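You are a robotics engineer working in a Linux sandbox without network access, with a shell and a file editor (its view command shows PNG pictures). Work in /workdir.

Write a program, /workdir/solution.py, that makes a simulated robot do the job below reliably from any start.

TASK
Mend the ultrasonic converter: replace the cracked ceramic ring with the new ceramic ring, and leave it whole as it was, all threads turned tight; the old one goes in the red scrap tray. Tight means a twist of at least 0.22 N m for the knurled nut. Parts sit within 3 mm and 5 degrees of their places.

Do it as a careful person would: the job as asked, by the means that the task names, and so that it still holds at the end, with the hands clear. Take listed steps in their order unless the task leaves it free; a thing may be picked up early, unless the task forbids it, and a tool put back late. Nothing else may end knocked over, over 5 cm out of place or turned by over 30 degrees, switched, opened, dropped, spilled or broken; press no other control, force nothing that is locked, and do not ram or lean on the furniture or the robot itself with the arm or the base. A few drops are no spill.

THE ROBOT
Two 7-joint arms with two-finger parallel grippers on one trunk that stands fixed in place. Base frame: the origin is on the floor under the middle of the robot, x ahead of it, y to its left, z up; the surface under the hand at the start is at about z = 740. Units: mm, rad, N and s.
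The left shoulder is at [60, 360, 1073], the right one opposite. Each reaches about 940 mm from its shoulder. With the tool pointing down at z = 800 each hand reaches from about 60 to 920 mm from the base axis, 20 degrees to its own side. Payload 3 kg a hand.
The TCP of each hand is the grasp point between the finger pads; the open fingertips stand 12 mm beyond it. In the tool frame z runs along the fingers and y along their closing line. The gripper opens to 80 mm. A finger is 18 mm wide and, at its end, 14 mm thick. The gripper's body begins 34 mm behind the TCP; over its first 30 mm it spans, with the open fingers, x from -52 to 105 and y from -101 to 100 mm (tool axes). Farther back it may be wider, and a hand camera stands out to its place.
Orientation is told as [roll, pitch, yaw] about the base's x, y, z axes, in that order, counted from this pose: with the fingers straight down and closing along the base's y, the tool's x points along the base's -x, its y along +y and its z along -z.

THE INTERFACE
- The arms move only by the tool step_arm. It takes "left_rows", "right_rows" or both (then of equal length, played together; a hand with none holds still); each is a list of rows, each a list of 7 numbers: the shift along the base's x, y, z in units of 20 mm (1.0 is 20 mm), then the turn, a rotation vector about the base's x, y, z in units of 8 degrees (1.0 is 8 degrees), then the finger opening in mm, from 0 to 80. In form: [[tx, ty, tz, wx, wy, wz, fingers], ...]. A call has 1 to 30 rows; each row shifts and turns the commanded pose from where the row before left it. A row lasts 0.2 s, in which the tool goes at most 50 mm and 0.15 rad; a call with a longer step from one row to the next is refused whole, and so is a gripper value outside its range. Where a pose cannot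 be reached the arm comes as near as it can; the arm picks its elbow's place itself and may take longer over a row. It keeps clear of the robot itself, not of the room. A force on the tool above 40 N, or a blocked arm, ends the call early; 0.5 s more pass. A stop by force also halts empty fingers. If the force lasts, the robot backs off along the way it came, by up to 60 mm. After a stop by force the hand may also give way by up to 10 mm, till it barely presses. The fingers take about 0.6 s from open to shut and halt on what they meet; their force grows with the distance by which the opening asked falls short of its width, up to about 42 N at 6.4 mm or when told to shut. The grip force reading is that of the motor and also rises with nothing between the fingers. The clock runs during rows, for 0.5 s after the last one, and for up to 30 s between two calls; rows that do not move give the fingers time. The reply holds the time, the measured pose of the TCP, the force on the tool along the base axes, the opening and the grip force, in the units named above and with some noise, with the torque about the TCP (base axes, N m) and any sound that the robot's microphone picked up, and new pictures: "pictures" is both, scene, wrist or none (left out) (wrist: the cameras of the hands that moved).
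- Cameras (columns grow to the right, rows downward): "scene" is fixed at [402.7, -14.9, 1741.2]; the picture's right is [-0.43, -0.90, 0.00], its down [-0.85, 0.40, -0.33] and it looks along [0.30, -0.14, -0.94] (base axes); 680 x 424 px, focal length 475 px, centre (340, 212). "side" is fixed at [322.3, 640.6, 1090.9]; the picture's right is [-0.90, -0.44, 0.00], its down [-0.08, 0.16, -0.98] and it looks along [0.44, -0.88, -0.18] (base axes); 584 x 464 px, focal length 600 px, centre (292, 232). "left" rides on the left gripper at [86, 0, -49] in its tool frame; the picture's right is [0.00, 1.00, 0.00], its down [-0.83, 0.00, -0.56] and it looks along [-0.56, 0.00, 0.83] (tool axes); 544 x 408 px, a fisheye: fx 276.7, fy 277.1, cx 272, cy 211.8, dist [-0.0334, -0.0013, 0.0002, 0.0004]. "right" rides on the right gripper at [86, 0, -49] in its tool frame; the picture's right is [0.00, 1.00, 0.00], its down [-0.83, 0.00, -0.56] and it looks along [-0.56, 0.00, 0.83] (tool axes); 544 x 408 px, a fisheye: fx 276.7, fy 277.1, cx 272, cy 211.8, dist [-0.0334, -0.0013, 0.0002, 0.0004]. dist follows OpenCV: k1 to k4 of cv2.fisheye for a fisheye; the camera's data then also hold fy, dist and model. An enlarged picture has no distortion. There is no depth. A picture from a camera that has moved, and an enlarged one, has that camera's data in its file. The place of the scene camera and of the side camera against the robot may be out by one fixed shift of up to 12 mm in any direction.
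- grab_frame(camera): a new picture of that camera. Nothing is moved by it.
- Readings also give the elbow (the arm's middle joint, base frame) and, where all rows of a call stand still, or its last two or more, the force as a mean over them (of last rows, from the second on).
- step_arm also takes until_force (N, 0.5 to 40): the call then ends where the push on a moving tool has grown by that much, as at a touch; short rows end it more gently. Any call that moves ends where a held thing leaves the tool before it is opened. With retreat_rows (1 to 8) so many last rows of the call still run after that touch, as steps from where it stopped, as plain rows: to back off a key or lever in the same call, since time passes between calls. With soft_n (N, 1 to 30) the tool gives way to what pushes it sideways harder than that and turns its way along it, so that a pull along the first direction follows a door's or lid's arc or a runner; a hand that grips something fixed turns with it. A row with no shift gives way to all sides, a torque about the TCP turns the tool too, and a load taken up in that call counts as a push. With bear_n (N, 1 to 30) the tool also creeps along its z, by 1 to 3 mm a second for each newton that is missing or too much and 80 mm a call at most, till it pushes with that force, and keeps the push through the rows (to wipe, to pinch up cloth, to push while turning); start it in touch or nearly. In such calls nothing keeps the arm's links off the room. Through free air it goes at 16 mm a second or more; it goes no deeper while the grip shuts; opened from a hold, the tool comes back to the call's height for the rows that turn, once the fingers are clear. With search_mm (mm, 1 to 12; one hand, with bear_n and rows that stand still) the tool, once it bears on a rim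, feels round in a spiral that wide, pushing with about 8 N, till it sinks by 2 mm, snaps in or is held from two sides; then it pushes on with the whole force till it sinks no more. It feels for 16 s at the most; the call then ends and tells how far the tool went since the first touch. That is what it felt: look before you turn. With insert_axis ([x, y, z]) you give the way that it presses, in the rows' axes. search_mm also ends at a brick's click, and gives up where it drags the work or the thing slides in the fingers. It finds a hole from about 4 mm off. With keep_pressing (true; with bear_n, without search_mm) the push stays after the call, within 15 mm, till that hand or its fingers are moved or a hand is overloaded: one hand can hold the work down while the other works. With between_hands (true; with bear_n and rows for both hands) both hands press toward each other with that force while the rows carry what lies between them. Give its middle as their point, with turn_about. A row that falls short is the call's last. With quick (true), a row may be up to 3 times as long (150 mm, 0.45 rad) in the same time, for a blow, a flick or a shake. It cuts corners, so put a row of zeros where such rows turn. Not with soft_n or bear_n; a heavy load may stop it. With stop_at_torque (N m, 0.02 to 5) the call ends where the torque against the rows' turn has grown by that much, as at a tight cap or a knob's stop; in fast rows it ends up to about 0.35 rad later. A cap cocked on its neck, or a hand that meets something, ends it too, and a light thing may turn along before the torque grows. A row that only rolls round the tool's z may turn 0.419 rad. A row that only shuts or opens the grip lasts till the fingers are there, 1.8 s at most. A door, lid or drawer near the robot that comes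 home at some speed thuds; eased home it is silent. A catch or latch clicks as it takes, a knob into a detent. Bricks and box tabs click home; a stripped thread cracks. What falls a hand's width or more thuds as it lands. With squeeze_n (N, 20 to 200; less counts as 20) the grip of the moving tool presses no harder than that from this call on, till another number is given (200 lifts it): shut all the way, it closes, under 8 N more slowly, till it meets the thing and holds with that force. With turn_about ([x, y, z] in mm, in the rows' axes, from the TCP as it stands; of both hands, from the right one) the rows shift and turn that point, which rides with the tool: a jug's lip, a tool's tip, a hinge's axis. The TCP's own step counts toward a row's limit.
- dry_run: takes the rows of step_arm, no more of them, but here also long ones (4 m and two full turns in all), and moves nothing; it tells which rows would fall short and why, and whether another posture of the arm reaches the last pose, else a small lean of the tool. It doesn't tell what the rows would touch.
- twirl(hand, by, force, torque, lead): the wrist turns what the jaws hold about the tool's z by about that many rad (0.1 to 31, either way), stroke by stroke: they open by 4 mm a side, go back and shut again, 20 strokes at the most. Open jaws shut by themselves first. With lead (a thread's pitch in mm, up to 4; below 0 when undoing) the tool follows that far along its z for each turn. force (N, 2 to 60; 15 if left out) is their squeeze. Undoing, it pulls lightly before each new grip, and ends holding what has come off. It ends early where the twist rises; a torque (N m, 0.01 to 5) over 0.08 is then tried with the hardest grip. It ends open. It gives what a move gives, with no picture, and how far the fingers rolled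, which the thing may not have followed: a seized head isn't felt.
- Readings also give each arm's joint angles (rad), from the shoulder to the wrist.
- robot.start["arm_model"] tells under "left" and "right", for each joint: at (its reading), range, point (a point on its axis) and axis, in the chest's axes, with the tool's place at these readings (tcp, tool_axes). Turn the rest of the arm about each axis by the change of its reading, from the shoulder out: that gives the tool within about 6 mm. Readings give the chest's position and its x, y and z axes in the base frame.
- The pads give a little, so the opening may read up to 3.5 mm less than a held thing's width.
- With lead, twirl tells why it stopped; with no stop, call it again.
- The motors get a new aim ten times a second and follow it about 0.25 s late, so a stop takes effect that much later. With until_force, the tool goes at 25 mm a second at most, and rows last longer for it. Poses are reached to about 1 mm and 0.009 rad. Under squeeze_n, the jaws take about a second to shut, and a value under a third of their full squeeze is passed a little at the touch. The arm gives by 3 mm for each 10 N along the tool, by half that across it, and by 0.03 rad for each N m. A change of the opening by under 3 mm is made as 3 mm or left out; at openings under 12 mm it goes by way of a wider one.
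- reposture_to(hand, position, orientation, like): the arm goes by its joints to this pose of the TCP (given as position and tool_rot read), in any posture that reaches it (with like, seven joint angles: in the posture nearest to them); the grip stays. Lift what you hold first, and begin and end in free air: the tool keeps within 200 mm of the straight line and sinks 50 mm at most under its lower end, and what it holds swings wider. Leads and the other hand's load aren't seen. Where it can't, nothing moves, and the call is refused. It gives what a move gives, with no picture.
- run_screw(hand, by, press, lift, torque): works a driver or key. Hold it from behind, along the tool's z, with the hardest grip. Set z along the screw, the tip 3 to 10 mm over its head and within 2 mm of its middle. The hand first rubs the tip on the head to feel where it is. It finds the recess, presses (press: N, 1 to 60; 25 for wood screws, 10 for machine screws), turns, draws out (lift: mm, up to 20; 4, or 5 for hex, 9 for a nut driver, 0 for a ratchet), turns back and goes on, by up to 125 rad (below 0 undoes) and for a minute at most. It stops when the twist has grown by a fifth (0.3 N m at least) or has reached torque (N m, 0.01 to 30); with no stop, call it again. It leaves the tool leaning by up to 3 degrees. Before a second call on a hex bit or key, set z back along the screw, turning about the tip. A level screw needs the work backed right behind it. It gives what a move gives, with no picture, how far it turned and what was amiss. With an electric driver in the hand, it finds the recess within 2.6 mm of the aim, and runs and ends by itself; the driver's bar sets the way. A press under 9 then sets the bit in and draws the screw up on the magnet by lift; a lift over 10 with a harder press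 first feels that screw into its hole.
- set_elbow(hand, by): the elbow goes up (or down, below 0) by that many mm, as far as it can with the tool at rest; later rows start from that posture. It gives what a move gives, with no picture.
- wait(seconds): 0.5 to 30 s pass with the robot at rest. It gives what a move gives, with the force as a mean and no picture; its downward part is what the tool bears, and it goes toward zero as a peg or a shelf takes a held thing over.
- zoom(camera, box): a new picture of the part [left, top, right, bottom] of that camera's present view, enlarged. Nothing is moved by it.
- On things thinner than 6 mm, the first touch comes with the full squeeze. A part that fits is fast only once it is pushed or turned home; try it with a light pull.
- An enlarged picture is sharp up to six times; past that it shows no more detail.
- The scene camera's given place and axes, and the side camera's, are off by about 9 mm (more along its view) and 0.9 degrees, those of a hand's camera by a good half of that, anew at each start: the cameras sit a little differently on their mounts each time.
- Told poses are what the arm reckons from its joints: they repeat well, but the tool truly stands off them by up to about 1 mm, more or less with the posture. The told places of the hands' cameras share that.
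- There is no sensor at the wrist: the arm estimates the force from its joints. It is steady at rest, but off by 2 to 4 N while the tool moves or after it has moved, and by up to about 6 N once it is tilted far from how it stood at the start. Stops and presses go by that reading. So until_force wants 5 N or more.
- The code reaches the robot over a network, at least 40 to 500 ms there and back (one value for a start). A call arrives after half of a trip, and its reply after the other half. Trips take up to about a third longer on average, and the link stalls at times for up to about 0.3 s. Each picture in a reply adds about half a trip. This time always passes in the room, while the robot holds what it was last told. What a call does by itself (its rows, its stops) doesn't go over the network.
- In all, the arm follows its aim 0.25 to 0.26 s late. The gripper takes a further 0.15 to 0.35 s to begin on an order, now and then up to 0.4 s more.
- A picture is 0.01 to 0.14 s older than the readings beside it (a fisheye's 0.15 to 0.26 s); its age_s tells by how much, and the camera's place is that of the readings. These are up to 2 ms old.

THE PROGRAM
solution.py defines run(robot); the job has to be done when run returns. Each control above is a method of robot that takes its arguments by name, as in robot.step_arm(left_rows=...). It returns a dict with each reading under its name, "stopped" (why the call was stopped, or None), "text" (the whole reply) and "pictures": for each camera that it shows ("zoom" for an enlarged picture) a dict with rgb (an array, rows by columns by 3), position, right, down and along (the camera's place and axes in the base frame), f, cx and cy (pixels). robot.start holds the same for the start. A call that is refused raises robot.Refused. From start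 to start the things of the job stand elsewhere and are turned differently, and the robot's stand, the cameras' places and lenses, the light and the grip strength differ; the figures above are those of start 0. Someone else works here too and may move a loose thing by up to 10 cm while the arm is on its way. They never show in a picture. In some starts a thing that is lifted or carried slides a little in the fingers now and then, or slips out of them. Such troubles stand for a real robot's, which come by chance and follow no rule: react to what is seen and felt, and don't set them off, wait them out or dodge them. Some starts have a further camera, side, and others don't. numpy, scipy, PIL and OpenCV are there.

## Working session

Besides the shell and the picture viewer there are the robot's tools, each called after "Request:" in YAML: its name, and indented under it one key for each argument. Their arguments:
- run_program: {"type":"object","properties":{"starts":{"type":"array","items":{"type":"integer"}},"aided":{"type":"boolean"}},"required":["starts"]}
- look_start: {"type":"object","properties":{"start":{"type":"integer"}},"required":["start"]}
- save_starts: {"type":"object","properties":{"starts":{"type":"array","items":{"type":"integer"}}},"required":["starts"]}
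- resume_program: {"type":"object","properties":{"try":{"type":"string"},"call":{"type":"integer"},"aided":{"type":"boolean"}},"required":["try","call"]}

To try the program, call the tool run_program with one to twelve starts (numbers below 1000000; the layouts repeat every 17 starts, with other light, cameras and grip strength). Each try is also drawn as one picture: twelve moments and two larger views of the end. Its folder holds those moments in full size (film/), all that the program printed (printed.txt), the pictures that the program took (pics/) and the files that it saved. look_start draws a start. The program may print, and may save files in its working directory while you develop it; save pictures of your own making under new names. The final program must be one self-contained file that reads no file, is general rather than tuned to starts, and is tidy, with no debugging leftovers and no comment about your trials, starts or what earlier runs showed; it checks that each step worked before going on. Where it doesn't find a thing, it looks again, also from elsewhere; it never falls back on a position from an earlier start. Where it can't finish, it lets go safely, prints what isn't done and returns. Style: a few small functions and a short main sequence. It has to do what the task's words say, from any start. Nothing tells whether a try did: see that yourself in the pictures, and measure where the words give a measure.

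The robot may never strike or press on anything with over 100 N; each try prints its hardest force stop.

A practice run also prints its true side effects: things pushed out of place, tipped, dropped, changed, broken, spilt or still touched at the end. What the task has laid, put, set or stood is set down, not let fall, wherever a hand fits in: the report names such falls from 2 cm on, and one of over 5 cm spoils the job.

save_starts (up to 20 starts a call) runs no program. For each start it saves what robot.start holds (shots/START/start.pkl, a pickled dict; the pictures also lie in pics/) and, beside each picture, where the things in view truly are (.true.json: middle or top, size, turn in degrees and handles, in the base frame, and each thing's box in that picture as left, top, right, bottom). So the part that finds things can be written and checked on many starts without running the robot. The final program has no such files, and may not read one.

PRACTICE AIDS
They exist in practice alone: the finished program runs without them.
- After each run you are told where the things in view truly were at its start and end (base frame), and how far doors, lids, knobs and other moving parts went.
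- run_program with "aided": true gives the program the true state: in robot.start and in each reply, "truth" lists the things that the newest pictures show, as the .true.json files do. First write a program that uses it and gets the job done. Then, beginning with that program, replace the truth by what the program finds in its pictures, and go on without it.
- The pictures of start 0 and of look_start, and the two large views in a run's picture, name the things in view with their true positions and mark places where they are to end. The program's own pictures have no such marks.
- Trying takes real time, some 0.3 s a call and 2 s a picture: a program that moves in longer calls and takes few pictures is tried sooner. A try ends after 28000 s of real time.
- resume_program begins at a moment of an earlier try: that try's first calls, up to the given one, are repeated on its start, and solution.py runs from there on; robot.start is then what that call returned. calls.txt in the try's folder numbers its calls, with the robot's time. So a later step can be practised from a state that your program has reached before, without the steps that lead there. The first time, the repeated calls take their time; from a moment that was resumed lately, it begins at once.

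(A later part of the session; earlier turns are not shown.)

View /workdir/runs/023_start1/film.png

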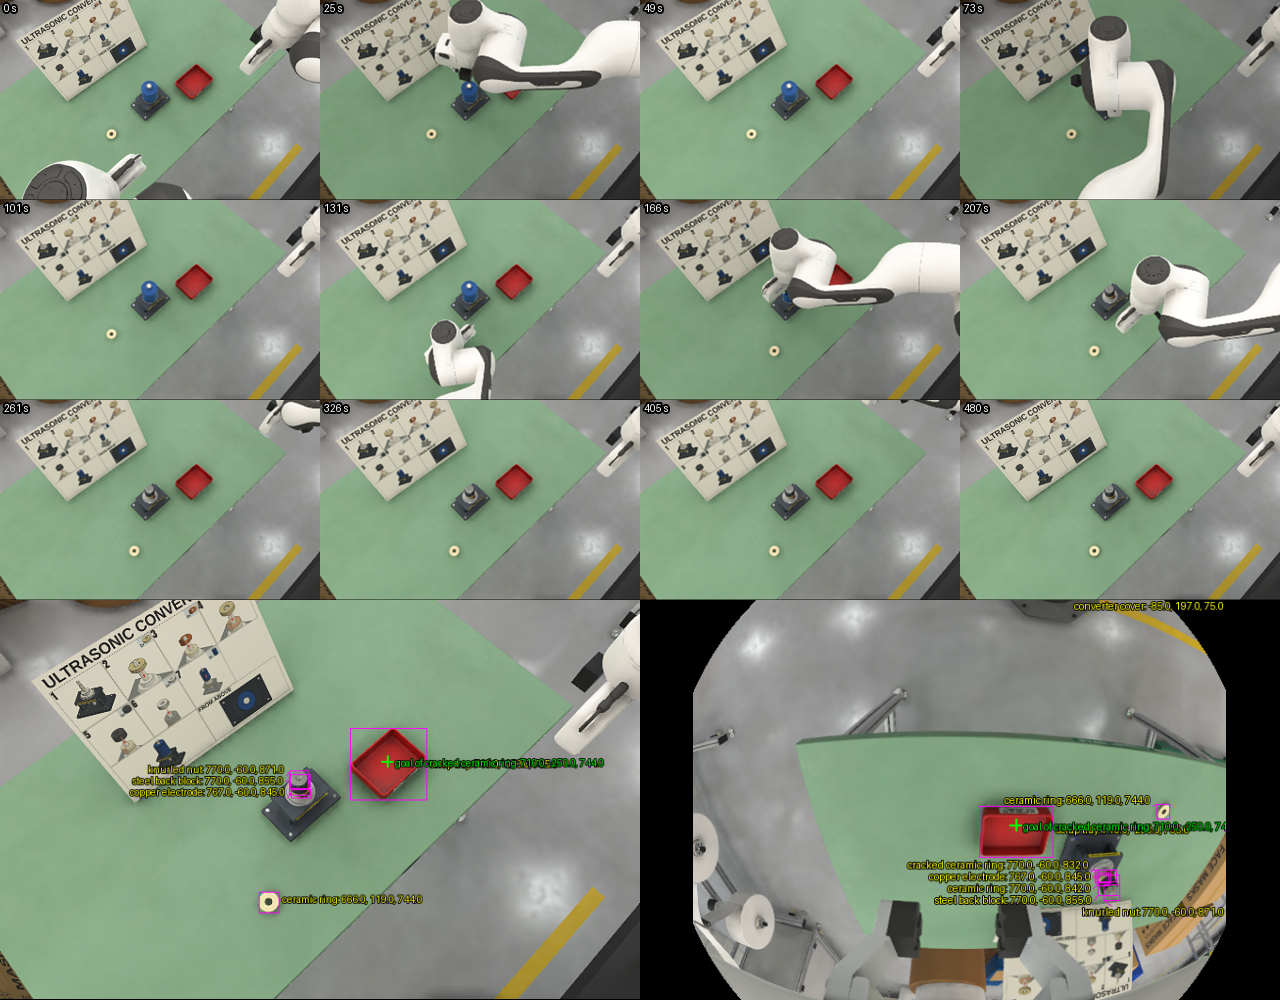

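```bash
cd /workdir && cat src/a_head.py src/b_vision.py
```

```text
"""Mends the ultrasonic converter: strips it down to the cracked ring, swaps that, and builds it up again.

Lengths are in mm and angles in rad. x and y are those of the base frame; z counts from the table top.
"""
from collections import namedtuple
from itertools import product

import cv2
import numpy as np
from scipy import ndimage
from scipy.optimize import least_squares
from scipy.spatial.transform import Rotation

# Hues are log(red / green) and log(blue / green), counted from the hue of the table, and a tolerance.
GREEN, BLUE, RED = (0.0, 0.0, 0.13), (-0.19, 0.69, 0.3), (1.32, 0.19, 0.55)
STEEL, CREAM, COPPER = (0.24, 0.21, 0.12), (0.3, -0.01, 0.11), (0.77, -0.45, 0.35)

# rims: the (height, radii) of the circles seen from above, the broad face first; seat: the height of the
# part's foot in the converter; grip: the height of the TCP over that foot; width: what the jaws close on.
Part = namedtuple('Part', 'name rims hue seat grip width')
RING_RIMS = ((8, (19, 7.5)),)
COVER = Part('cover', ((78, (28, 10)), (94, (10, 6))), BLUE, 72, 91.5, 20)
NUT = Part('nut', ((14, (15, 5.4)),), STEEL, 124, 15.5, 30)
BLOCK = Part('back block', ((18, (19, 7.5)),), STEEL, 106, 17, 38)
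UPPER_RING = Part('upper ring', RING_RIMS, CREAM, 98, 14.5, 38)
ELECTRODE = Part('electrode', ((2, (19, 7.5)),), COPPER, 96, 17, 12)
LOWER_RING = Part('lower ring', RING_RIMS, CREAM, 88, 14.5, 38)
NEW_RING = LOWER_RING._replace(name='new ring')
STACK = (COVER, NUT, BLOCK, UPPER_RING, ELECTRODE, LOWER_RING)

TABLE_Z = 740.0                 # in the base frame, until a touch tells it better
KNOB_TOP, STUD_TIP, TAB_RADIUS = 166, 140, 23.7
TRAY_FLOOR, TRAY_RIM = 4, 30
SUPPORTS = (0, TRAY_FLOOR, 10)  # a loose part lies on the table, in the tray or on the stand's foot
PITCH, TWIST = 1.5, 0.32        # of the nut: mm a turn, and the N m to which it is tightened
FINGERTIP = 12                  # how far the fingers reach beyond the TCP
CLEAR = STUD_TIP + 12           # of a part's foot, where it passes over the stud
HIGH = 190                      # of the TCP, where the empty hand clears everything
TRIES = 6


class Setback(Exception):
    """A step did not work out, and may be tried again."""


class Unfinished(Exception):
    """A step failed for good."""


# ---------------------------------------------------------------- seeing

def heading(angle):
    return np.array([np.cos(angle), np.sin(angle)])


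def wrapped(angle):
    return (angle + np.pi) % (2 * np.pi) - np.pi


def distance(a, b):
    return np.linalg.norm(np.subtract(a, b), axis=-1)


def project(cam, points):
    """The pixels at which a camera sees points."""
    rays = np.asarray(points, float) - cam['position']
    x, y, z = rays @ cam['right'], rays @ cam['down'], rays @ cam['along']
    if cam.get('model') == 'fisheye':
        r = np.hypot(x, y) + 1e-9
        angle = np.arctan2(r, z)
        scale = angle * np.polyval([*cam['dist'][::-1], 1], angle ** 2) / r
    else:
        scale = 1 / np.maximum(z, 1e-3)
    return np.stack([cam['cx'] + cam['f'] * scale * x, cam['cy'] + cam.get('fy', cam['f']) * scale * y], -1)


def placed(picture, table_z, hue):
    """The picture as a camera whose height counts from the table top, with the hue that the table has in it."""
    return dict(picture, position=np.subtract(picture['position'], [0, 0, table_z]), table_hue=hue)


def remounted(cam, mount):
    """The camera, shifted and turned along its own axes by the six numbers of mount."""
    axes = np.column_stack([cam['right'], cam['down'], cam['along']])
    right, down, along = (axes @ Rotation.from_rotvec(mount[3:]).as_matrix()).T
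    return dict(cam, position=cam['position'] + axes @ mount[:3], right=right, down=down, along=along)


def plane(xy, z, reach, step):
    """A level square grid of points round xy."""
    offsets = np.arange(-round(reach / step), round(reach / step) + 1) * step
    x, y = np.meshgrid(xy[0] + offsets, xy[1] + offsets, indexing='ij')
    return np.stack([x, y, np.full(x.shape, z)], -1)


def colours(cam, grid):
    """The logarithms of red, green and blue where the camera sees a grid of points."""
    pixels = project(cam, grid).astype(np.float32)
    return np.log(cv2.remap(cam['rgb'].astype(np.float32), pixels, None, cv2.INTER_LINEAR) + 8)


def hues(cam, grid):
    seen = colours(cam, grid)
    return seen[..., ::2] - seen[..., 1:2] - cam.get('table_hue', 0)


def shows(cam, grid, hue):
    return distance(hues(cam, grid), hue[:2]) < hue[2]


def table_hue(picture):
    """The hue of the green table as this camera renders it."""
    seen = hues(picture, plane((680, -50), TABLE_Z, 250, 4))
    return np.median(seen[(seen[..., 0] < -0.1) & (seen[..., 1] < -0.05)], axis=0)


def rim_map(cam, rims, xy, foot, reach, step):
    """How well the picture's edges follow these circles, from 0 to 1, for each middle on a grid round xy."""
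    maps = []
    for height, radii in rims:
        pad = int(max(radii) / step) + 6
        view = colours(cam, plane(xy, foot + height, (round(reach / step) + pad) * step, step))
        gx, gy = np.gradient(cv2.GaussianBlur(view, (0, 0), 1.2), axis=(0, 1))
        xx, yy, cross = (gx * gx).sum(2), (gy * gy).sum(2), 2 * (gx * gy).sum(2)
        strength = xx + yy + 0.025 ** 2
        x, y = np.mgrid[-pad:pad + 1, -pad:pad + 1]
        band = sum(np.exp(-0.5 * (np.hypot(x, y) - r / step) ** 2) / np.sqrt(r) for r in radii)
        band, angle = band / band.sum(), 2 * np.arctan2(y, x)
        match = (cv2.filter2D((xx - yy) / strength, -1, band * np.cos(angle))
                 + cv2.filter2D(cross / strength, -1, band * np.sin(angle)))
        maps.append(match[pad:-pad, pad:-pad])
    return np.mean(maps, 0)


def fit_rims(cam, rims, xy, foot, reach, step=0.25):
    """The best match of the circles within reach of xy, and their middle there."""
    match = rim_map(cam, rims, xy, foot, reach, step)
    best = np.unravel_index(match.argmax(), match.shape)
    near = distance(np.moveaxis(np.indices(match.shape), 0, -1), best) < 4
    top = ndimage.center_of_mass(near * (np.maximum(match - 0.8 * match.max(), 0) + 1e-9))
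    return match.max(), xy + (np.array(top) - len(match) // 2) * step


def fit_foot(cam, rims, xy, heights, reach):
    """The best match of the circles for a foot near xy at one of these heights, and that foot."""
    fits = [(*fit_rims(cam, rims, xy, z, reach), z) for z in heights]
    score, xy, z = max(fits, key=lambda fit: fit[0])
    return score, np.array([*xy, z])


def face(part, foot):
    """A grid over the part's broad face, and which of its points lie well inside that face."""
    height, (outer, inner) = part.rims[0]
    grid = plane(foot, foot[2] + height, outer, 0.5)
    radius = distance(grid[..., :2], foot[:2])
    return grid, (radius > inner + 2) & (radius < outer - 2)


def has_hue(cam, part, foot):
    grid, inside = face(part, foot)
    return shows(cam, grid, part.hue)[inside].mean() > 0.4


def find_part(cam, part, xy, heights, reach):
    """The foot of the part, if the picture shows its shape and hue near xy at one of these heights, else None."""
    score, foot = fit_foot(cam, part.rims, xy, heights, reach)
    return foot if score > 0.43 and has_hue(cam, part, foot) else None


def is_cracked(cam, ring, foot):
    """Whether dark lines cross the ring's face, left and right of where stud and tab may hide it."""
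    grid, inside = face(ring, foot)
    across = heading(np.arctan2(*(foot - cam['position'])[1::-1]) + np.pi / 2)
    light = colours(cam, grid)[..., 1][inside & (abs((grid - foot)[..., :2] @ across) > 10)]
    return np.mean(light < np.median(light) - 0.5) > 0.01


def tab_angle(cam, foot):
    """The direction in which the electrode's tab stands from its middle."""
    angles = np.radians(np.arange(0, 360, 0.25))[:, None]
    outline = [(u, 2) for u in np.arange(20, 24.5, 0.5)] + [(24.5, z) for z in np.arange(1, 17)]

    def coppery(sides):
        u, z, v = np.array([(*point, side) for point in outline for side in sides]).T
        x, y = u * np.cos(angles) - v * np.sin(angles), u * np.sin(angles) + v * np.cos(angles)
        hue = hues(cam, np.stack([x, y, z + 0 * x], -1) + foot)
        return np.clip((hue[..., 0] - hue[..., 1] - 0.45) / 0.3, 0, 1).mean(1)

    match = coppery(np.arange(-5.75, 6, 0.5)) + coppery([-5.7, -5.1, 5.1, 5.7]) - coppery([-6.9, -6.3, 6.3, 6.9])
    return angles[ndimage.gaussian_filter1d(match, 3, mode='wrap').argmax(), 0]


def spot_cover(cams):
    """Roughly where the blue cover stands: the upright column that is blue in most pictures, or None."""
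    grids = [plane((700, 0), z, 450, 4) for z in (80, 100, 120, 140)]
    blue = np.mean([shows(cam, grid, BLUE) for cam in cams for grid in grids], 0)
    blue = ndimage.uniform_filter(blue, 9)
    return grids[0][np.unravel_index(blue.argmax(), blue.shape)][:2] if blue.max() > 0.5 else None


def fit_mount(views, xy):
    """How the hand camera truly sits and where the knob is, from pictures of it; also the typical misfit."""
    fitted = np.array([0, 0, 0, 0, 0, 0, *xy], float)
    for reach, step in ((24, 0.5), (5, 0.25), (2, 0.2)):
        cams = [remounted(view, fitted[:6]) for view in views]
        knobs = [fit_rims(cam, COVER.rims[1:], fitted[6:], COVER.seat, reach, step)[1] for cam in cams]
        pixels = [project(cam, [*knob, KNOB_TOP]) for cam, knob in zip(cams, knobs)]

        def misfit(guess):
            knob = [*guess[6:], KNOB_TOP]
            off = [(project(remounted(view, guess[:6]), knob) - pixel) * distance(view['position'], knob) / view['f']
                   for view, pixel in zip(views, pixels)]
            return np.concatenate([*off, guess[:3] / 25, guess[3:6] * 25])

        fit = least_squares(misfit, fitted, loss='soft_l1', f_scale=0.2, x_scale='jac')
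        fitted = fit.x
    return fitted[:6], fitted[6:], np.percentile(abs(fit.fun[:-6]), 80)


def spot_parts(cam, part):
    """The places on the table at which the picture seems to show such a part."""
    middle, radius = cam['position'][:2], part.rims[0][1][0]
    match = rim_map(cam, part.rims, middle, 1, 340, 1)
    places = []
    for xy in plane(middle, 0, 340, 1)[(match > 0.4) & (match == ndimage.maximum_filter(match, 21)), :2]:
        around = plane(xy, 0, radius + 35, 2)
        lies_free = np.mean(shows(cam, around, GREEN) | shows(cam, around, RED)) > 0.3
        if lies_free and has_hue(cam, part, [*xy, 1]):
            places.append(xy)
    return places


def hull(mask):
    """The convex hull of the mask's largest patch."""
    labels, count = ndimage.label(mask)
    filled = np.zeros(mask.shape, np.uint8)
    if count:
        patch = np.argwhere(labels == 1 + np.bincount(labels.ravel())[1:].argmax())
        cv2.fillConvexPoly(filled, cv2.convexHull(patch[:, ::-1].astype(np.int32)), 1)
    return filled > 0


def spot_tray(cam):
    """The middle of the red tray, or None."""
    grid = plane(cam['position'], TRAY_RIM, 400, 2)
    inside = grid[hull(shows(cam, grid, RED)), :2].astype(np.float32)
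    return np.array(cv2.minAreaRect(inside)[0]) if len(inside) > 2000 else None


class Room:
    """What stands on the table in one picture, as maps of the distance to it (below 0 within it)."""
    STEP = 2

    def __init__(self, cam, without=None):
        self.grid = plane(cam['position'], 0, 520, self.STEP)
        pixels = project(cam, self.grid)
        in_view = ((pixels > 2) & (pixels < np.array(cam['rgb'].shape[1::-1]) - 3)).all(-1)
        bare = shows(cam, self.grid, GREEN)
        table, tray = hull(bare) & in_view, hull(shows(cam, self.grid, RED))
        things = ndimage.binary_opening(table & ~bare & ~ndimage.binary_dilation(tray), iterations=2)
        if without is not None:
            things &= ~self.outline(cam, *without)
        labels, _ = ndimage.label(things)
        large = np.bincount(labels.ravel())[labels] * self.STEP ** 2 > 3500
        rim = hull(shows(cam, self.grid + [0, 0, TRAY_RIM], RED))
        self.tall = self.distances(things & large)
        self.low = self.distances(things | rim & ~ndimage.binary_erosion(rim, iterations=3))
        self.bare = self.distances(things | tray)
        self.edge = self.distances(~table)

    def outline(self, cam, part, xy):
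        """The piece of the table that a part at xy hides, with a margin."""
        height, radius = max(part.rims[-1][0], 18), part.rims[0][1][0] + (13 if part == ELECTRODE else 7)
        eye = cam['position']
        scales = eye[2] / (eye[2] - np.linspace(0, height, 8))
        return np.any([distance(self.grid[..., :2], eye[:2] + s * (xy - eye[:2])) < s * radius for s in scales], 0)

    def distances(self, taken):
        return (ndimage.distance_transform_edt(~taken) - ndimage.distance_transform_edt(taken)) * self.STEP

    def least(self, distances, points):
        cells = ((np.array(points)[:, :2] - self.grid[0, 0, :2]) / self.STEP).round().astype(int).clip(0, len(self.grid) - 1)
        return distances[tuple(cells.T)].min()

    def clearance(self, xy, turn, width):
        """How far the hand at xy, opened for that width, stays from everything: its body from tall things only."""
        body = [*product((-52, -20, 10, 40), np.linspace(-101, 101, 9), [-34]), *product((70, 105), (-40, 0, 40), [-34])]
        fingers = [(x, side * (width / 2 + y), 0) for x in (-9, 9) for side in (-1, 1) for y in (5, 15, 26)]
        return min(self.least(distances, np.array(points) @ tool_axes(turn).T + [*xy, 0])
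                   for distances, points in ((self.tall, body), (self.low, fingers)))
```

```bash
cd /workdir && cat src/c_arm.py src/d_job.py
```

```text
# ---------------------------------------------------------------- moving

def tool_axes(turn):
    """The tool's axes as columns, for [roll, pitch, yaw]."""
    return Rotation.from_euler('xyz', turn).as_matrix() @ np.diag([-1.0, 1.0, -1.0])


def upright(yaw):
    return np.array([0.0, 0.0, yaw])


class Arm:
    """One arm with its gripper and camera.

    A pose is x, y, z, roll, pitch and yaw. Its point is the TCP or, with a part in hand, that part's foot.
    """

    def __init__(self, robot, side):
        self.robot, self.side = robot, side
        model = robot.start['arm_model'][side]
        self.shoulder = np.add(model['point'][0], robot.start['chest position'])
        self.sense = round(model['axis'][0][2])     # the arms are mirror images
        self.yaw_range = np.sort(-self.sense * np.array(model['range'][6]))     # counted from the arm's bearing
        self.table_z, self.table_hue = TABLE_Z, table_hue(robot.start['pictures'][side])
        self.mount = np.zeros(6)
        self.opening, self.load, self.offset = 80, None, np.zeros(3)
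        self.note(robot.start, halted=True)

    def note(self, reply, halted):
        """Takes in a reply. Where a call halted, the robot's aim is where the tool got to."""
        self.reply = reply
        turn, joints = np.array(reply[f'{self.side}_tool_rot']), reply[f'{self.side}_joint angles']
        wound = self.sense * (joints[0] + joints[2] - joints[6])
        turn[2] = wound + wrapped(turn[2] - wound)
        point = reply[f'{self.side}_position'] + tool_axes(turn) @ self.offset - [0, 0, self.table_z]
        self.pose = np.concatenate([point, turn])
        if halted:
            self.aim = self.pose.copy()

    def shift_point(self, by):
        """Moves the point of the poses along the tool's axes."""
        for pose in (self.aim, self.pose):
            pose[:3] += tool_axes(pose[3:]) @ by
        self.offset = self.offset + by

    def step(self, rows, pictures='none', **options):
        rows = [[*map(float, row), float(self.opening)] for row in rows]
        reply = self.robot.step_arm(**{f'{self.side}_rows': rows}, pictures=pictures, **options)
        self.note(reply, halted=bool(reply['stopped']) or 'bear_n' in options)
        if self.load and not self.holds(self.load):
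            raise Setback(f'the {self.load.name} slipped from the fingers')
        return reply['stopped']

    def move(self, xy=None, z=None, turn=None, speed=170, feel=None):
        """Goes straight to a pose, and tells whether it was stopped. With feel (N) a touch stops it."""
        goal = self.aim.copy()
        for where, value in ((slice(2), xy), (2, z), (slice(3, 6), turn)):
            if value is not None:
                goal[where] = value
        origin = (self.aim + self.pose) / 2     # half of each error is made good, so that errors don't add up
        seconds = max(distance(goal[:3], origin[:3]) / speed, abs(goal - origin)[3:].sum() / 0.7)
        poses = np.linspace(origin, goal, int(seconds / 0.2) + 2)
        shifts = np.diff(poses[:, :3] - tool_axes(poses[:, 3:]) @ self.offset, axis=0)
        turns = [Rotation.from_euler('xyz', turn) for turn in poses[:, 3:]]
        rows = [[*shift / 20, *(end * start.inv()).as_rotvec(degrees=True) / 8]
                for shift, start, end in zip(shifts, turns, turns[1:])]
        self.aim = goal
        options = {'until_force': feel} if feel else {}
        return any(self.step(rows[first:first + 30], **options) for first in range(0, len(rows), 30))

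    def go(self, xy=None, z=None, turn=None, speed=170, feel=None):
        """Moves through free air, and makes sure that the tool arrives."""
        if self.move(xy, z, turn, speed, feel):
            raise Setback(f'the {self.side} hand met something')
        if distance(self.pose[:3], self.aim[:3]) > 6 or distance(self.pose[3:], self.aim[3:]) > 0.06:
            self.aim = self.pose.copy()
            raise Setback(f'the {self.side} hand fell short')

    def rise(self, z, speed=170):
        if self.aim[2] < z:
            self.go(z=z, speed=speed)

    def lower(self, z):
        """Feels its way down until the tool bears on something, or is at z; tells how far it stays above z."""
        if self.aim[2] > z + 12:
            self.move(z=z + 10, speed=25, feel=8)
        if self.move(z=z, speed=12, feel=5):
            self.move(z=z, speed=8, feel=7)
        return self.pose[2] - z

    def grip(self, opening):
        self.opening = min(opening, 80)
        self.step([np.zeros(6)])

    def holds(self, part):
        width, force = self.reply[f'{self.side}_gripper_width'], self.reply[f'{self.side}_finger_force']
        return force > 8 and abs(width - (part.width - 1)) < 2.5

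    def seize(self, part, foot):
        """Shuts the fingers on the part whose foot is at that point; they centre it between them."""
        self.grip(0)
        if not self.holds(part):
            raise Setback(f'the fingers missed the {part.name}')
        self.load = part
        self.shift_point((foot - self.pose[:3]) @ tool_axes(self.pose[3:]) * [1, 0, 1])

    def release(self):
        part, self.load = self.load, None
        self.shift_point(-self.offset)
        self.grip(part.width + 10)

    def twirl(self, by, torque):
        """Turns the nut with the hardest grip, and tells whether the twist rose to that torque."""
        reply = self.robot.twirl(hand=self.side, by=by, force=60, torque=torque, lead=PITCH * np.sign(by))
        self.note(reply, halted=True)
        self.opening = 0 if self.holds(NUT) else NUT.width + 16
        return 'torque asked' in (reply['stopped'] or '')

    def camera(self, picture):
        """A picture of this hand's camera, with its place put right."""
        return remounted(placed(picture, self.table_z, self.table_hue), self.mount)

    def picture(self, point=None, radius=45):
        """A picture from the hand at rest: the whole view, or what lies within radius of a point."""
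        self.step([np.zeros(6)], pictures='wrist')
        whole = self.reply['pictures'][self.side]
        if point is None:
            return whole
        cam, size = self.camera(whole), np.array(whole['rgb'].shape[1::-1])
        half = min(int(radius * cam['f'] / distance(cam['position'], point)), size[1] // 2)
        u, v = project(cam, point).clip(half, size - half).astype(int).tolist()
        return self.robot.zoom(camera=self.side, box=[u - half, v - half, u + half, v + half])['pictures']['zoom']

    def look(self, point=None, radius=45):
        return self.camera(self.picture(point, radius))

    def bearing(self, xy):
        return np.arctan2(*(xy - self.shoulder[:2])[::-1])

    def unwound(self, xy, yaw):
        """The same direction as yaw, counted within the wrist's range over xy."""
        middle = self.bearing(xy) + self.yaw_range.mean()
        return middle + wrapped(yaw - middle)

    def reaches(self, xy, z, turn):
        """Whether the wrist comes there with the elbow still bent, and can turn the hand that way."""
        along = tool_axes(turn)[:, 2]
        out = np.array([*xy, z + self.table_z]) - 207 * along - self.shoulder
        stretch = np.hypot(out @ along, np.linalg.norm(np.cross(out, along)) - 88)
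        return 330 < stretch < 708 and self.yaw_range[0] + 0.4 < turn[2] - self.bearing(xy) < self.yaw_range[1] - 0.4

    def towards(self, xy, z=HIGH):
        """The place nearest to xy over which the upright hand comes with ease at height z."""
        radius = 88 + np.sqrt(688 ** 2 - (z + self.table_z + 207 - self.shoulder[2]) ** 2)
        return self.shoulder[:2] + heading(self.bearing(xy)) * min(distance(xy, self.shoulder[:2]), radius)

    def rest(self):
        """Takes the hand up and out to its own side."""
        home = np.array([480, self.shoulder[1]])
        if distance(self.aim[:2], home) > 10:
            self.rise(HIGH)
            self.go(home, 360, upright(0))


# ---------------------------------------------------------------- the job

Grasp = namedtuple('Grasp', 'arm foot tcp turn')     # foot: where the part's foot is; tcp and turn: how to take it


def grasp_of(arm, part, foot, yaw, pitch=0.0, tab=0.0):
    """The electrode is taken by its tab, everything else round its middle."""
    xy = foot[:2] + (TAB_RADIUS * heading(tab) if part == ELECTRODE else 0)
    z = foot[2] + part.grip + 3 * (pitch != 0)
    return Grasp(arm, foot, np.array([*xy, z]), np.array([0, pitch, arm.unwound(xy, yaw)]))


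def plan_grasp(arms, room, part, foot, tab=0.0, pitches=(0, -0.2, -0.35, 0.35, 0.6)):
    """The grasp that is within reach and keeps well clear; upright and with the first arm where that will do."""
    yaws = (tab + np.pi, tab) if part == ELECTRODE else np.radians(np.arange(-180, 180, 10))
    options = []
    for arm, yaw, pitch in product(arms, yaws, pitches):
        grasp = grasp_of(arm, part, foot, yaw, pitch, tab)
        if all(arm.reaches(grasp.tcp[:2], z, grasp.turn) for z in (grasp.tcp[2], HIGH)):
            clearance = min(room.clearance(grasp.tcp[:2], grasp.turn, part.width), 10)
            options.append((clearance - 8 * (arm is not arms[0]) - 5 * (pitch != 0) - 10 * abs(pitch) - abs(grasp.turn[2]), grasp))
    if not options:
        raise Setback(f'the {part.name} is out of reach')
    return max(options, key=lambda option: option[0])[1]


class Job:
    """The steps of the repair. Each begins by looking how things stand, so each may be tried again."""

    def __init__(self, robot):
        self.arms = [Arm(robot, 'right'), Arm(robot, 'left')]     # the first one works on the converter
        self.overview = [placed(picture, TABLE_Z, table_hue(picture)) for picture in robot.start['pictures'].values()]
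        self.axis = None     # of the converter
        self.tab = None      # the direction in which the electrode's tab has to stand
        self.tray = None     # where the scrap tray was last
        self.places = {}     # and each loose part

    @property
    def arm(self):
        return self.arms[0]

    def attempt(self, step, *parts):
        for _ in range(TRIES):
            try:
                self.free_hands()
                return step(*parts)
            except Setback as setback:
                print(f'Setback: {setback}')
        raise Unfinished(' '.join([step.__name__.replace('_', ' '), *(part.name for part in parts)]))

    def free_hands(self):
        """Sets down what a hand still holds, and takes the hands up out of the way."""
        for arm in self.arms:
            part = arm.load
            if part and arm.holds(part):
                arm.rise(CLEAR, speed=40)
                self.set_down(arm, self.free_place(arm, part, arm.pose[:2]))
            elif part:
                self.places[part] = arm.pose[:2].copy()
                arm.release()
            elif arm.opening == 0:
                arm.grip(arm.reply[f'{arm.side}_gripper_width'] + 12)
            arm.rise(HIGH, speed=80)

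    # ------------------------------------------------------------ looking round

    def hover(self, arm, xy, z=HIGH, yaw=0.0):
        """Brings one hand over xy, with the other one out of its way."""
        self.arms[arm is self.arm].rest()
        arm.rise(CLEAR if arm.load else HIGH)
        arm.go(xy, z, upright(yaw))

    def nearest_arm(self, xy):
        """The working arm where it comes near xy, else the one that comes nearer."""
        return min(self.arms, key=lambda arm: distance(arm.towards(xy), xy) + 30 * (arm is not self.arm))

    def viewpoints(self, near):
        """Goes from place to place over the table, beginning at near; yields each hand that has arrived."""
        others = [self.axis + shift for shift in product((-150, 20), (-480, -300, -130, 130, 300))]
        for xy in [near, *sorted(others, key=lambda xy: distance(xy, near))]:
            arm = self.nearest_arm(xy)
            self.hover(arm, arm.towards(xy), HIGH + 30)
            yield arm

    def find_converter(self):
        """Finds the converter's axis, and learns from its knob how high the table is and how the cameras sit."""
        rough, self.overview = spot_cover(self.overview or self.look_afresh()), None
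        if rough is None:
            raise Setback('no converter in sight')
        self.arms.sort(key=lambda arm: distance(arm.shoulder[:2], rough))
        main, helper = self.arms
        pictures = self.circle(main, rough)
        self.axis = self.calibrate(main, pictures, rough)
        helper.table_z = main.table_z = main.table_z + self.touch_knob()
        for arm in self.arms:
            arm.note(arm.reply, halted=True)
        self.axis = self.calibrate(main, pictures, rough)
        self.calibrate(helper, self.circle(helper, self.axis), self.axis)

    def look_afresh(self):
        cams = []
        for arm in self.arms:
            self.hover(arm, arm.shoulder[:2] + [500, -0.6 * arm.shoulder[1]], 350)
            cams.append(arm.look())
        return cams

    def circle(self, arm, xy):
        """Pictures of the knob from several sides and heights."""
        bearing, z, pictures = arm.bearing(xy), HIGH + 12 + 0.6 * distance(arm.towards(xy), xy), []
        for back, aside, up, turn in ((0, 0, 70, -1.4), (0, 0, 0, -1.4), (10, 40, 0, -0.3), (10, -40, 0, -0.3),
                                      (0, 0, 0, 0.7), (0, 0, 70, 1.7), (0, 0, 0, 1.7), (30, 0, 40, 0)):
            shift = aside * heading(bearing + np.pi / 2) - back * heading(bearing)
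            self.hover(arm, arm.towards(xy, z + up) + shift, z + up, bearing + arm.sense * turn)
            pictures.append(arm.picture([*xy, KNOB_TOP], 50))
        return pictures

    def calibrate(self, arm, pictures, xy):
        arm.mount = np.zeros(6)
        mount, knob, misfit = fit_mount([arm.camera(picture) for picture in pictures], xy)
        if misfit > 0.8:
            raise Setback(f'the pictures of the {arm.side} hand do not agree on the knob')
        arm.mount = mount
        return knob

    def touch_knob(self):
        """How far the top of the knob is felt to be above its place."""
        self.hover(self.arm, self.axis, HIGH + 10)
        self.arm.grip(0)
        short = self.arm.lower(KNOB_TOP + FINGERTIP - 15)
        self.arm.rise(HIGH)
        if short < 2:
            raise Setback('the fingers did not meet the knob')
        return short - 15

    def on_stud(self, part):
        """Looks at the converter: the picture, and the foot of the part if it is the topmost there, else None."""
        self.hover(self.arm, self.axis)
        cam = self.arm.look([*self.axis, part.seat + part.rims[0][0] + 5], 55)
        return cam, find_part(cam, part, self.axis, np.arange(part.seat - 2, min(part.seat + 30, STUD_TIP + 2)), 3)

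    def locate(self, part):
        """Finds a loose part on the table: its foot, the direction of its tab if any, and the room round it."""
        last = self.places.get(part, self.axis + [-60, 130])
        others = [self.axis, *(xy for other, xy in self.places.items() if other != part)]
        for arm in self.viewpoints(last):
            whole = arm.look()
            for xy in sorted(spot_parts(whole, part), key=lambda xy: distance(xy, last)):
                cam = distance(others, xy).min() > 20 and arm.look([*xy, part.rims[0][0]], 55)
                foot = find_part(cam, part, xy, SUPPORTS, 12) if cam else None
                if foot is not None:
                    self.places[part] = foot[:2]
                    if distance(arm.pose[:2], arm.towards(foot[:2])) > 60:
                        return self.locate(part)
                    tab = tab_angle(cam, foot) if part == ELECTRODE else 0.0
                    return foot, tab, Room(whole, without=(part, foot[:2]))
        raise Setback(f'the {part.name} is nowhere to be seen')

    def free_place(self, arm, part, near):
        """A bare place near a point, with room for the hand, that this arm and the working arm both reach."""
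        self.hover(arm, arm.towards(np.array([self.axis[0] - 170, near[1]]), 300), 300)
        room = Room(arm.look())
        for xy in sorted(plane(near, 0, 450, 10)[..., :2].reshape(-1, 2), key=lambda xy: distance(xy, near)):
            if (room.least(room.bare, [xy]) > (110 if part == COVER else 55) and room.least(room.edge, [xy]) > 80
                    and all(distance(each.towards(xy), xy) < 1 for each in (arm, self.arm))
                    and room.clearance(xy, upright(0), part.width) > 15):
                return xy
        raise Setback(f'no room for the {part.name}')

    def find_tray(self):
        """The middle of the tray, and the room round it."""
        for arm in self.viewpoints(self.axis + [-60, -190] if self.tray is None else self.tray):
            whole = arm.look()
            middle = spot_tray(whole)
            if middle is not None:
                self.tray = middle
                if distance(arm.pose[:2], arm.towards(middle)) > 40:
                    return self.find_tray()
                return middle, Room(whole)
        raise Setback('the scrap tray is nowhere to be seen')

    # ------------------------------------------------------------ handling parts

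    def reach_for(self, part, grasp):
        """Brings the open fingers down round a part."""
        arm = grasp.arm
        arm.opening = part.width + 16
        arm.go(grasp.tcp[:2], turn=grasp.turn)
        arm.go(z=grasp.tcp[2] + 25, speed=25, feel=8)
        if arm.lower(grasp.tcp[2]) > 4.5:
            raise Setback(f'the fingers did not get down round the {part.name}')

    def pick(self, part, grasp):
        """Takes a part from the table, after a last look from close by."""
        arm = grasp.arm
        self.hover(arm, arm.towards(grasp.tcp[:2]))
        arm.opening = part.width + 16
        arm.go(grasp.tcp[:2], turn=grasp.turn)
        arm.go(z=grasp.tcp[2] + 35, speed=25, feel=8)
        cam = arm.look(grasp.foot + [0, 0, part.rims[0][0]])
        foot = find_part(cam, part, grasp.foot[:2], SUPPORTS, 8)
        if foot is None:
            raise Setback(f'the {part.name} is no longer where it was')
        _, pitch, yaw = grasp.turn
        tab = tab_angle(cam, foot) if part == ELECTRODE else yaw
        self.reach_for(part, grasp_of(arm, part, foot, yaw + wrapped(2 * (tab - yaw)) / 2, pitch, tab))
        arm.seize(part, foot)
        arm.rise(foot[2] + 15, speed=40)

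    def set_down(self, arm, xy, z=CLEAR, turn=None, floor=0):
        """Carries the part at height z to xy, and lets go once it stands."""
        part = arm.load
        arm.rise(z)
        arm.go(xy, z, turn)
        if arm.lower(floor - 4) > 9:
            raise Setback(f'something is in the way of the {part.name}')
        self.places[part] = arm.pose[:2].copy()
        arm.release()
        arm.rise(HIGH)

    def bring_near(self, part):
        """The working arm's upright grasp on a loose part; where there is none, the part is first moved."""
        for _ in range(3):
            foot, tab, room = self.locate(part)
            grasp = plan_grasp(self.arms, room, part, foot, tab)
            if grasp.arm is self.arm and grasp.turn[1] == 0:
                return grasp
            place = self.free_place(grasp.arm, part, foot[:2])
            self.pick(part, grasp)
            clear = all(room.clearance(xy, grasp.turn, part.width) > 0 for xy in np.linspace(foot[:2], place, 20))
            self.set_down(grasp.arm, place, 35 if clear else KNOB_TOP + 12)
        raise Setback(f'the {part.name} stays out of easy reach')

    def take_off(self, part, cam, foot):
        """Draws the topmost part up off the stud."""
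        arm = self.arm
        foot = np.array([*self.axis, part.seat if foot[2] < part.seat + 3 else foot[2]])
        tab = tab_angle(cam, foot) if part == ELECTRODE else np.pi
        if part == UPPER_RING:
            self.loosen()
        self.reach_for(part, grasp_of(arm, part, foot, tab + np.pi, tab=tab))
        if part == NUT:
            self.unscrew()
        else:
            arm.seize(part, foot)
        arm.rise(arm.aim[2] + 15, speed=12)
        arm.rise(STUD_TIP - 5, speed=40)
        if part in (BLOCK, UPPER_RING, ELECTRODE):
            self.check_below(part)
        arm.rise(CLEAR, speed=40)

    def loosen(self):
        """Squeezes the tab against the upper ring, since the electrode clings to the rings."""
        arm = self.arm
        arm.opening = 62
        arm.go(self.axis + 3 * heading(self.tab), turn=upright(arm.unwound(self.axis, self.tab - np.pi / 2)))
        arm.lower(ELECTRODE.seat + ELECTRODE.grip)
        arm.grip(0)
        arm.grip(62)
        arm.rise(STUD_TIP + 20, speed=60)

    def check_below(self, part):
        """Makes sure that the next part has not come up with this one; if it has, puts both back."""
        arm, below = self.arm, STACK[STACK.index(part) + 1]
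        cam = arm.look([*self.axis, part.seat], 55)
        if find_part(cam, below, self.axis, below.seat + np.arange(-2, 4), 3) is None:
            arm.lower(part.seat - 2)
            arm.release()
            arm.rise(STUD_TIP + 20, speed=60)
            self.loosen()
            raise Setback(f'the {below.name} came up with the {part.name}')

    def unscrew(self):
        """Undoes the nut until a light pull lifts it."""
        arm = self.arm
        for _ in range(6):
            arm.twirl(-20, torque=1.0)
            if arm.pose[2] > NUT.seat + NUT.grip + 6:
                arm.seize(NUT, arm.pose[:3] - [0, 0, NUT.grip + 1])
                z = arm.aim[2]
                if not arm.move(z=z + 6, speed=8, feel=8):
                    return
                arm.move(z=z, speed=8)
                arm.release()
        raise Setback('the nut does not come off')

    def put_on(self, part):
        """Lowers the part in the hand over the stud, and lets go once it is down."""
        arm = self.arm
        arm.rise(CLEAR)
        yaw = arm.aim[5] + self.measure_hold(part)
        self.hover(arm, self.axis, CLEAR, arm.unwound(self.axis, yaw))
        if arm.lower(part.seat - 2) > 13.5:
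            arm.step([np.zeros(6)] * 5, bear_n=8, search_mm=4)
            arm.lower(part.seat - 2)
        if arm.pose[2] > part.seat + 11.5:
            raise Setback(f'the {part.name} does not go on')
        if part == COVER:
            arm.move(z=part.seat - 8, speed=6, feel=20)
        self.places.pop(part, None)
        arm.release()
        arm.rise(HIGH, speed=80)

    def measure_hold(self, part):
        """Looks how the part sits in the fingers, and tells by how much the hand has to turn to put it on."""
        arm = self.arm
        cam = arm.look(arm.pose[:3] + [0, 0, part.rims[0][0]], 55)
        score, foot = fit_foot(cam, part.rims, arm.pose[:2], arm.pose[2] + np.arange(-7, 4), 9)
        shift = (foot - arm.pose[:3]) @ tool_axes(arm.pose[3:])
        if score < 0.25:
            raise Setback(f'the {part.name} sits askew in the fingers')
        arm.shift_point(shift if score > 0.5 and np.linalg.norm(shift) > 4 else shift * [0, 1, 0])
        return self.tab - tab_angle(cam, foot) if part == ELECTRODE else -arm.aim[5]

    def tighten(self, foot):
        """Runs the nut down until the twist is reached three times running."""
        arm, firm = self.arm, 0
        self.reach_for(NUT, grasp_of(arm, NUT, np.array([*self.axis, foot[2]]), 0.0))
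        for _ in range(12):
            firm = firm + 1 if arm.twirl(1 if firm else 31, TWIST) else 0
            if firm == 3:
                return arm.rise(HIGH, speed=80)
        raise Setback('the nut does not come tight')

    def press_cover(self):
        """Presses the cover home with the shut fingers, and feels whether it is as low as at first."""
        self.hover(self.arm, self.axis, HIGH + 5)
        self.arm.grip(0)
        self.arm.lower(KNOB_TOP + FINGERTIP - 3)
        self.arm.move(z=KNOB_TOP + FINGERTIP - 15, speed=5, feel=28)
        if self.touch_knob() > 1.5:
            raise Setback('the cover is not home')

    # ------------------------------------------------------------ the steps

    def find_spare(self):
        self.bring_near(NEW_RING)

    def put_aside(self, part):
        """Takes the topmost part off and lays it on the table."""
        cam, foot = self.on_stud(part)
        if foot is not None:
            if part == NUT and self.tab is None:
                self.tab = tab_angle(cam, [*self.axis, ELECTRODE.seat])
            place = self.free_place(self.arm, part, self.axis)
            self.hover(self.arm, self.axis)
            self.take_off(part, cam, foot)
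            self.set_down(self.arm, place, turn=upright(0))
        self.locate(part)

    def is_the_cracked_one(self, part):
        if part != UPPER_RING:
            return part == LOWER_RING
        cam, foot = self.on_stud(part)
        if foot is None:
            raise Setback(f'the {part.name} is not in its place')
        return is_cracked(cam, part, foot)

    def scrap(self, ring):
        """Lays the cracked ring in the tray."""
        arm = self.arm
        middle, room = self.find_tray()
        cam, foot = self.on_stud(ring)
        if foot is None:
            self.pick(ring, self.bring_near(ring))
        else:
            self.take_off(ring, cam, foot)
        self.hover(arm, arm.towards(middle), CLEAR)
        whole = arm.look()
        if spot_tray(whole) is None or distance(spot_tray(whole), middle) > 10:
            middle, room = self.find_tray()
        turn = plan_grasp([arm], room, ring, np.array([*middle, TRAY_FLOOR]), pitches=[0]).turn
        self.set_down(arm, middle, turn=turn, floor=TRAY_FLOOR)
        if distance(self.locate(ring)[0][:2], self.find_tray()[0]) > 40:
            raise Setback('the cracked ring is not in the tray')

    def install(self, part):
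        """Puts a part in its place in the converter, and makes it fast if it is the nut or the cover."""
        if part in self.places and self.on_stud(part)[1] is None:
            self.pick(part, self.bring_near(part))
            self.put_on(part)
        cam, foot = self.on_stud(part)
        if foot is None:
            self.places.setdefault(part, self.axis)
            raise Setback(f'the {part.name} is not on the converter')
        self.places.pop(part, None)
        if part == NUT:
            self.tighten(foot)
        elif part == COVER:
            self.press_cover()
        elif foot[2] > part.seat + 2.5 or part == ELECTRODE and abs(wrapped(tab_angle(cam, foot) - self.tab)) > 0.04:
            self.take_off(part, cam, foot)
            self.put_on(part)
            raise Setback(f'the {part.name} did not sit right')
        if part == NUT and (self.on_stud(NUT)[1] is None or self.on_stud(NUT)[1][2] > NUT.seat + 2.5):
            raise Setback('the nut is not down on the back block')

    def withdraw(self):
        for arm in self.arms:
            arm.rest()


def mend(job):
    job.attempt(job.find_converter)
    job.attempt(job.find_spare)
    aside = []
    for part in STACK:
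        if job.attempt(job.is_the_cracked_one, part):
            job.attempt(job.scrap, part)
            break
        job.attempt(job.put_aside, part)
        aside.append(part)
    new_ring = NEW_RING._replace(seat=part.seat)
    job.places[new_ring] = job.places.pop(NEW_RING)
    for part in [new_ring, *reversed(aside)]:
        job.attempt(job.install, part)


def run(robot):
    job = Job(robot)
    try:
        mend(job)
        print('The converter is mended.')
    except Unfinished as step:
        print(f'Not done: the job got no further than "{step}".')
    try:
        job.attempt(job.withdraw)
    except Unfinished:
        print('Not done: the hands could not be taken back.')
```

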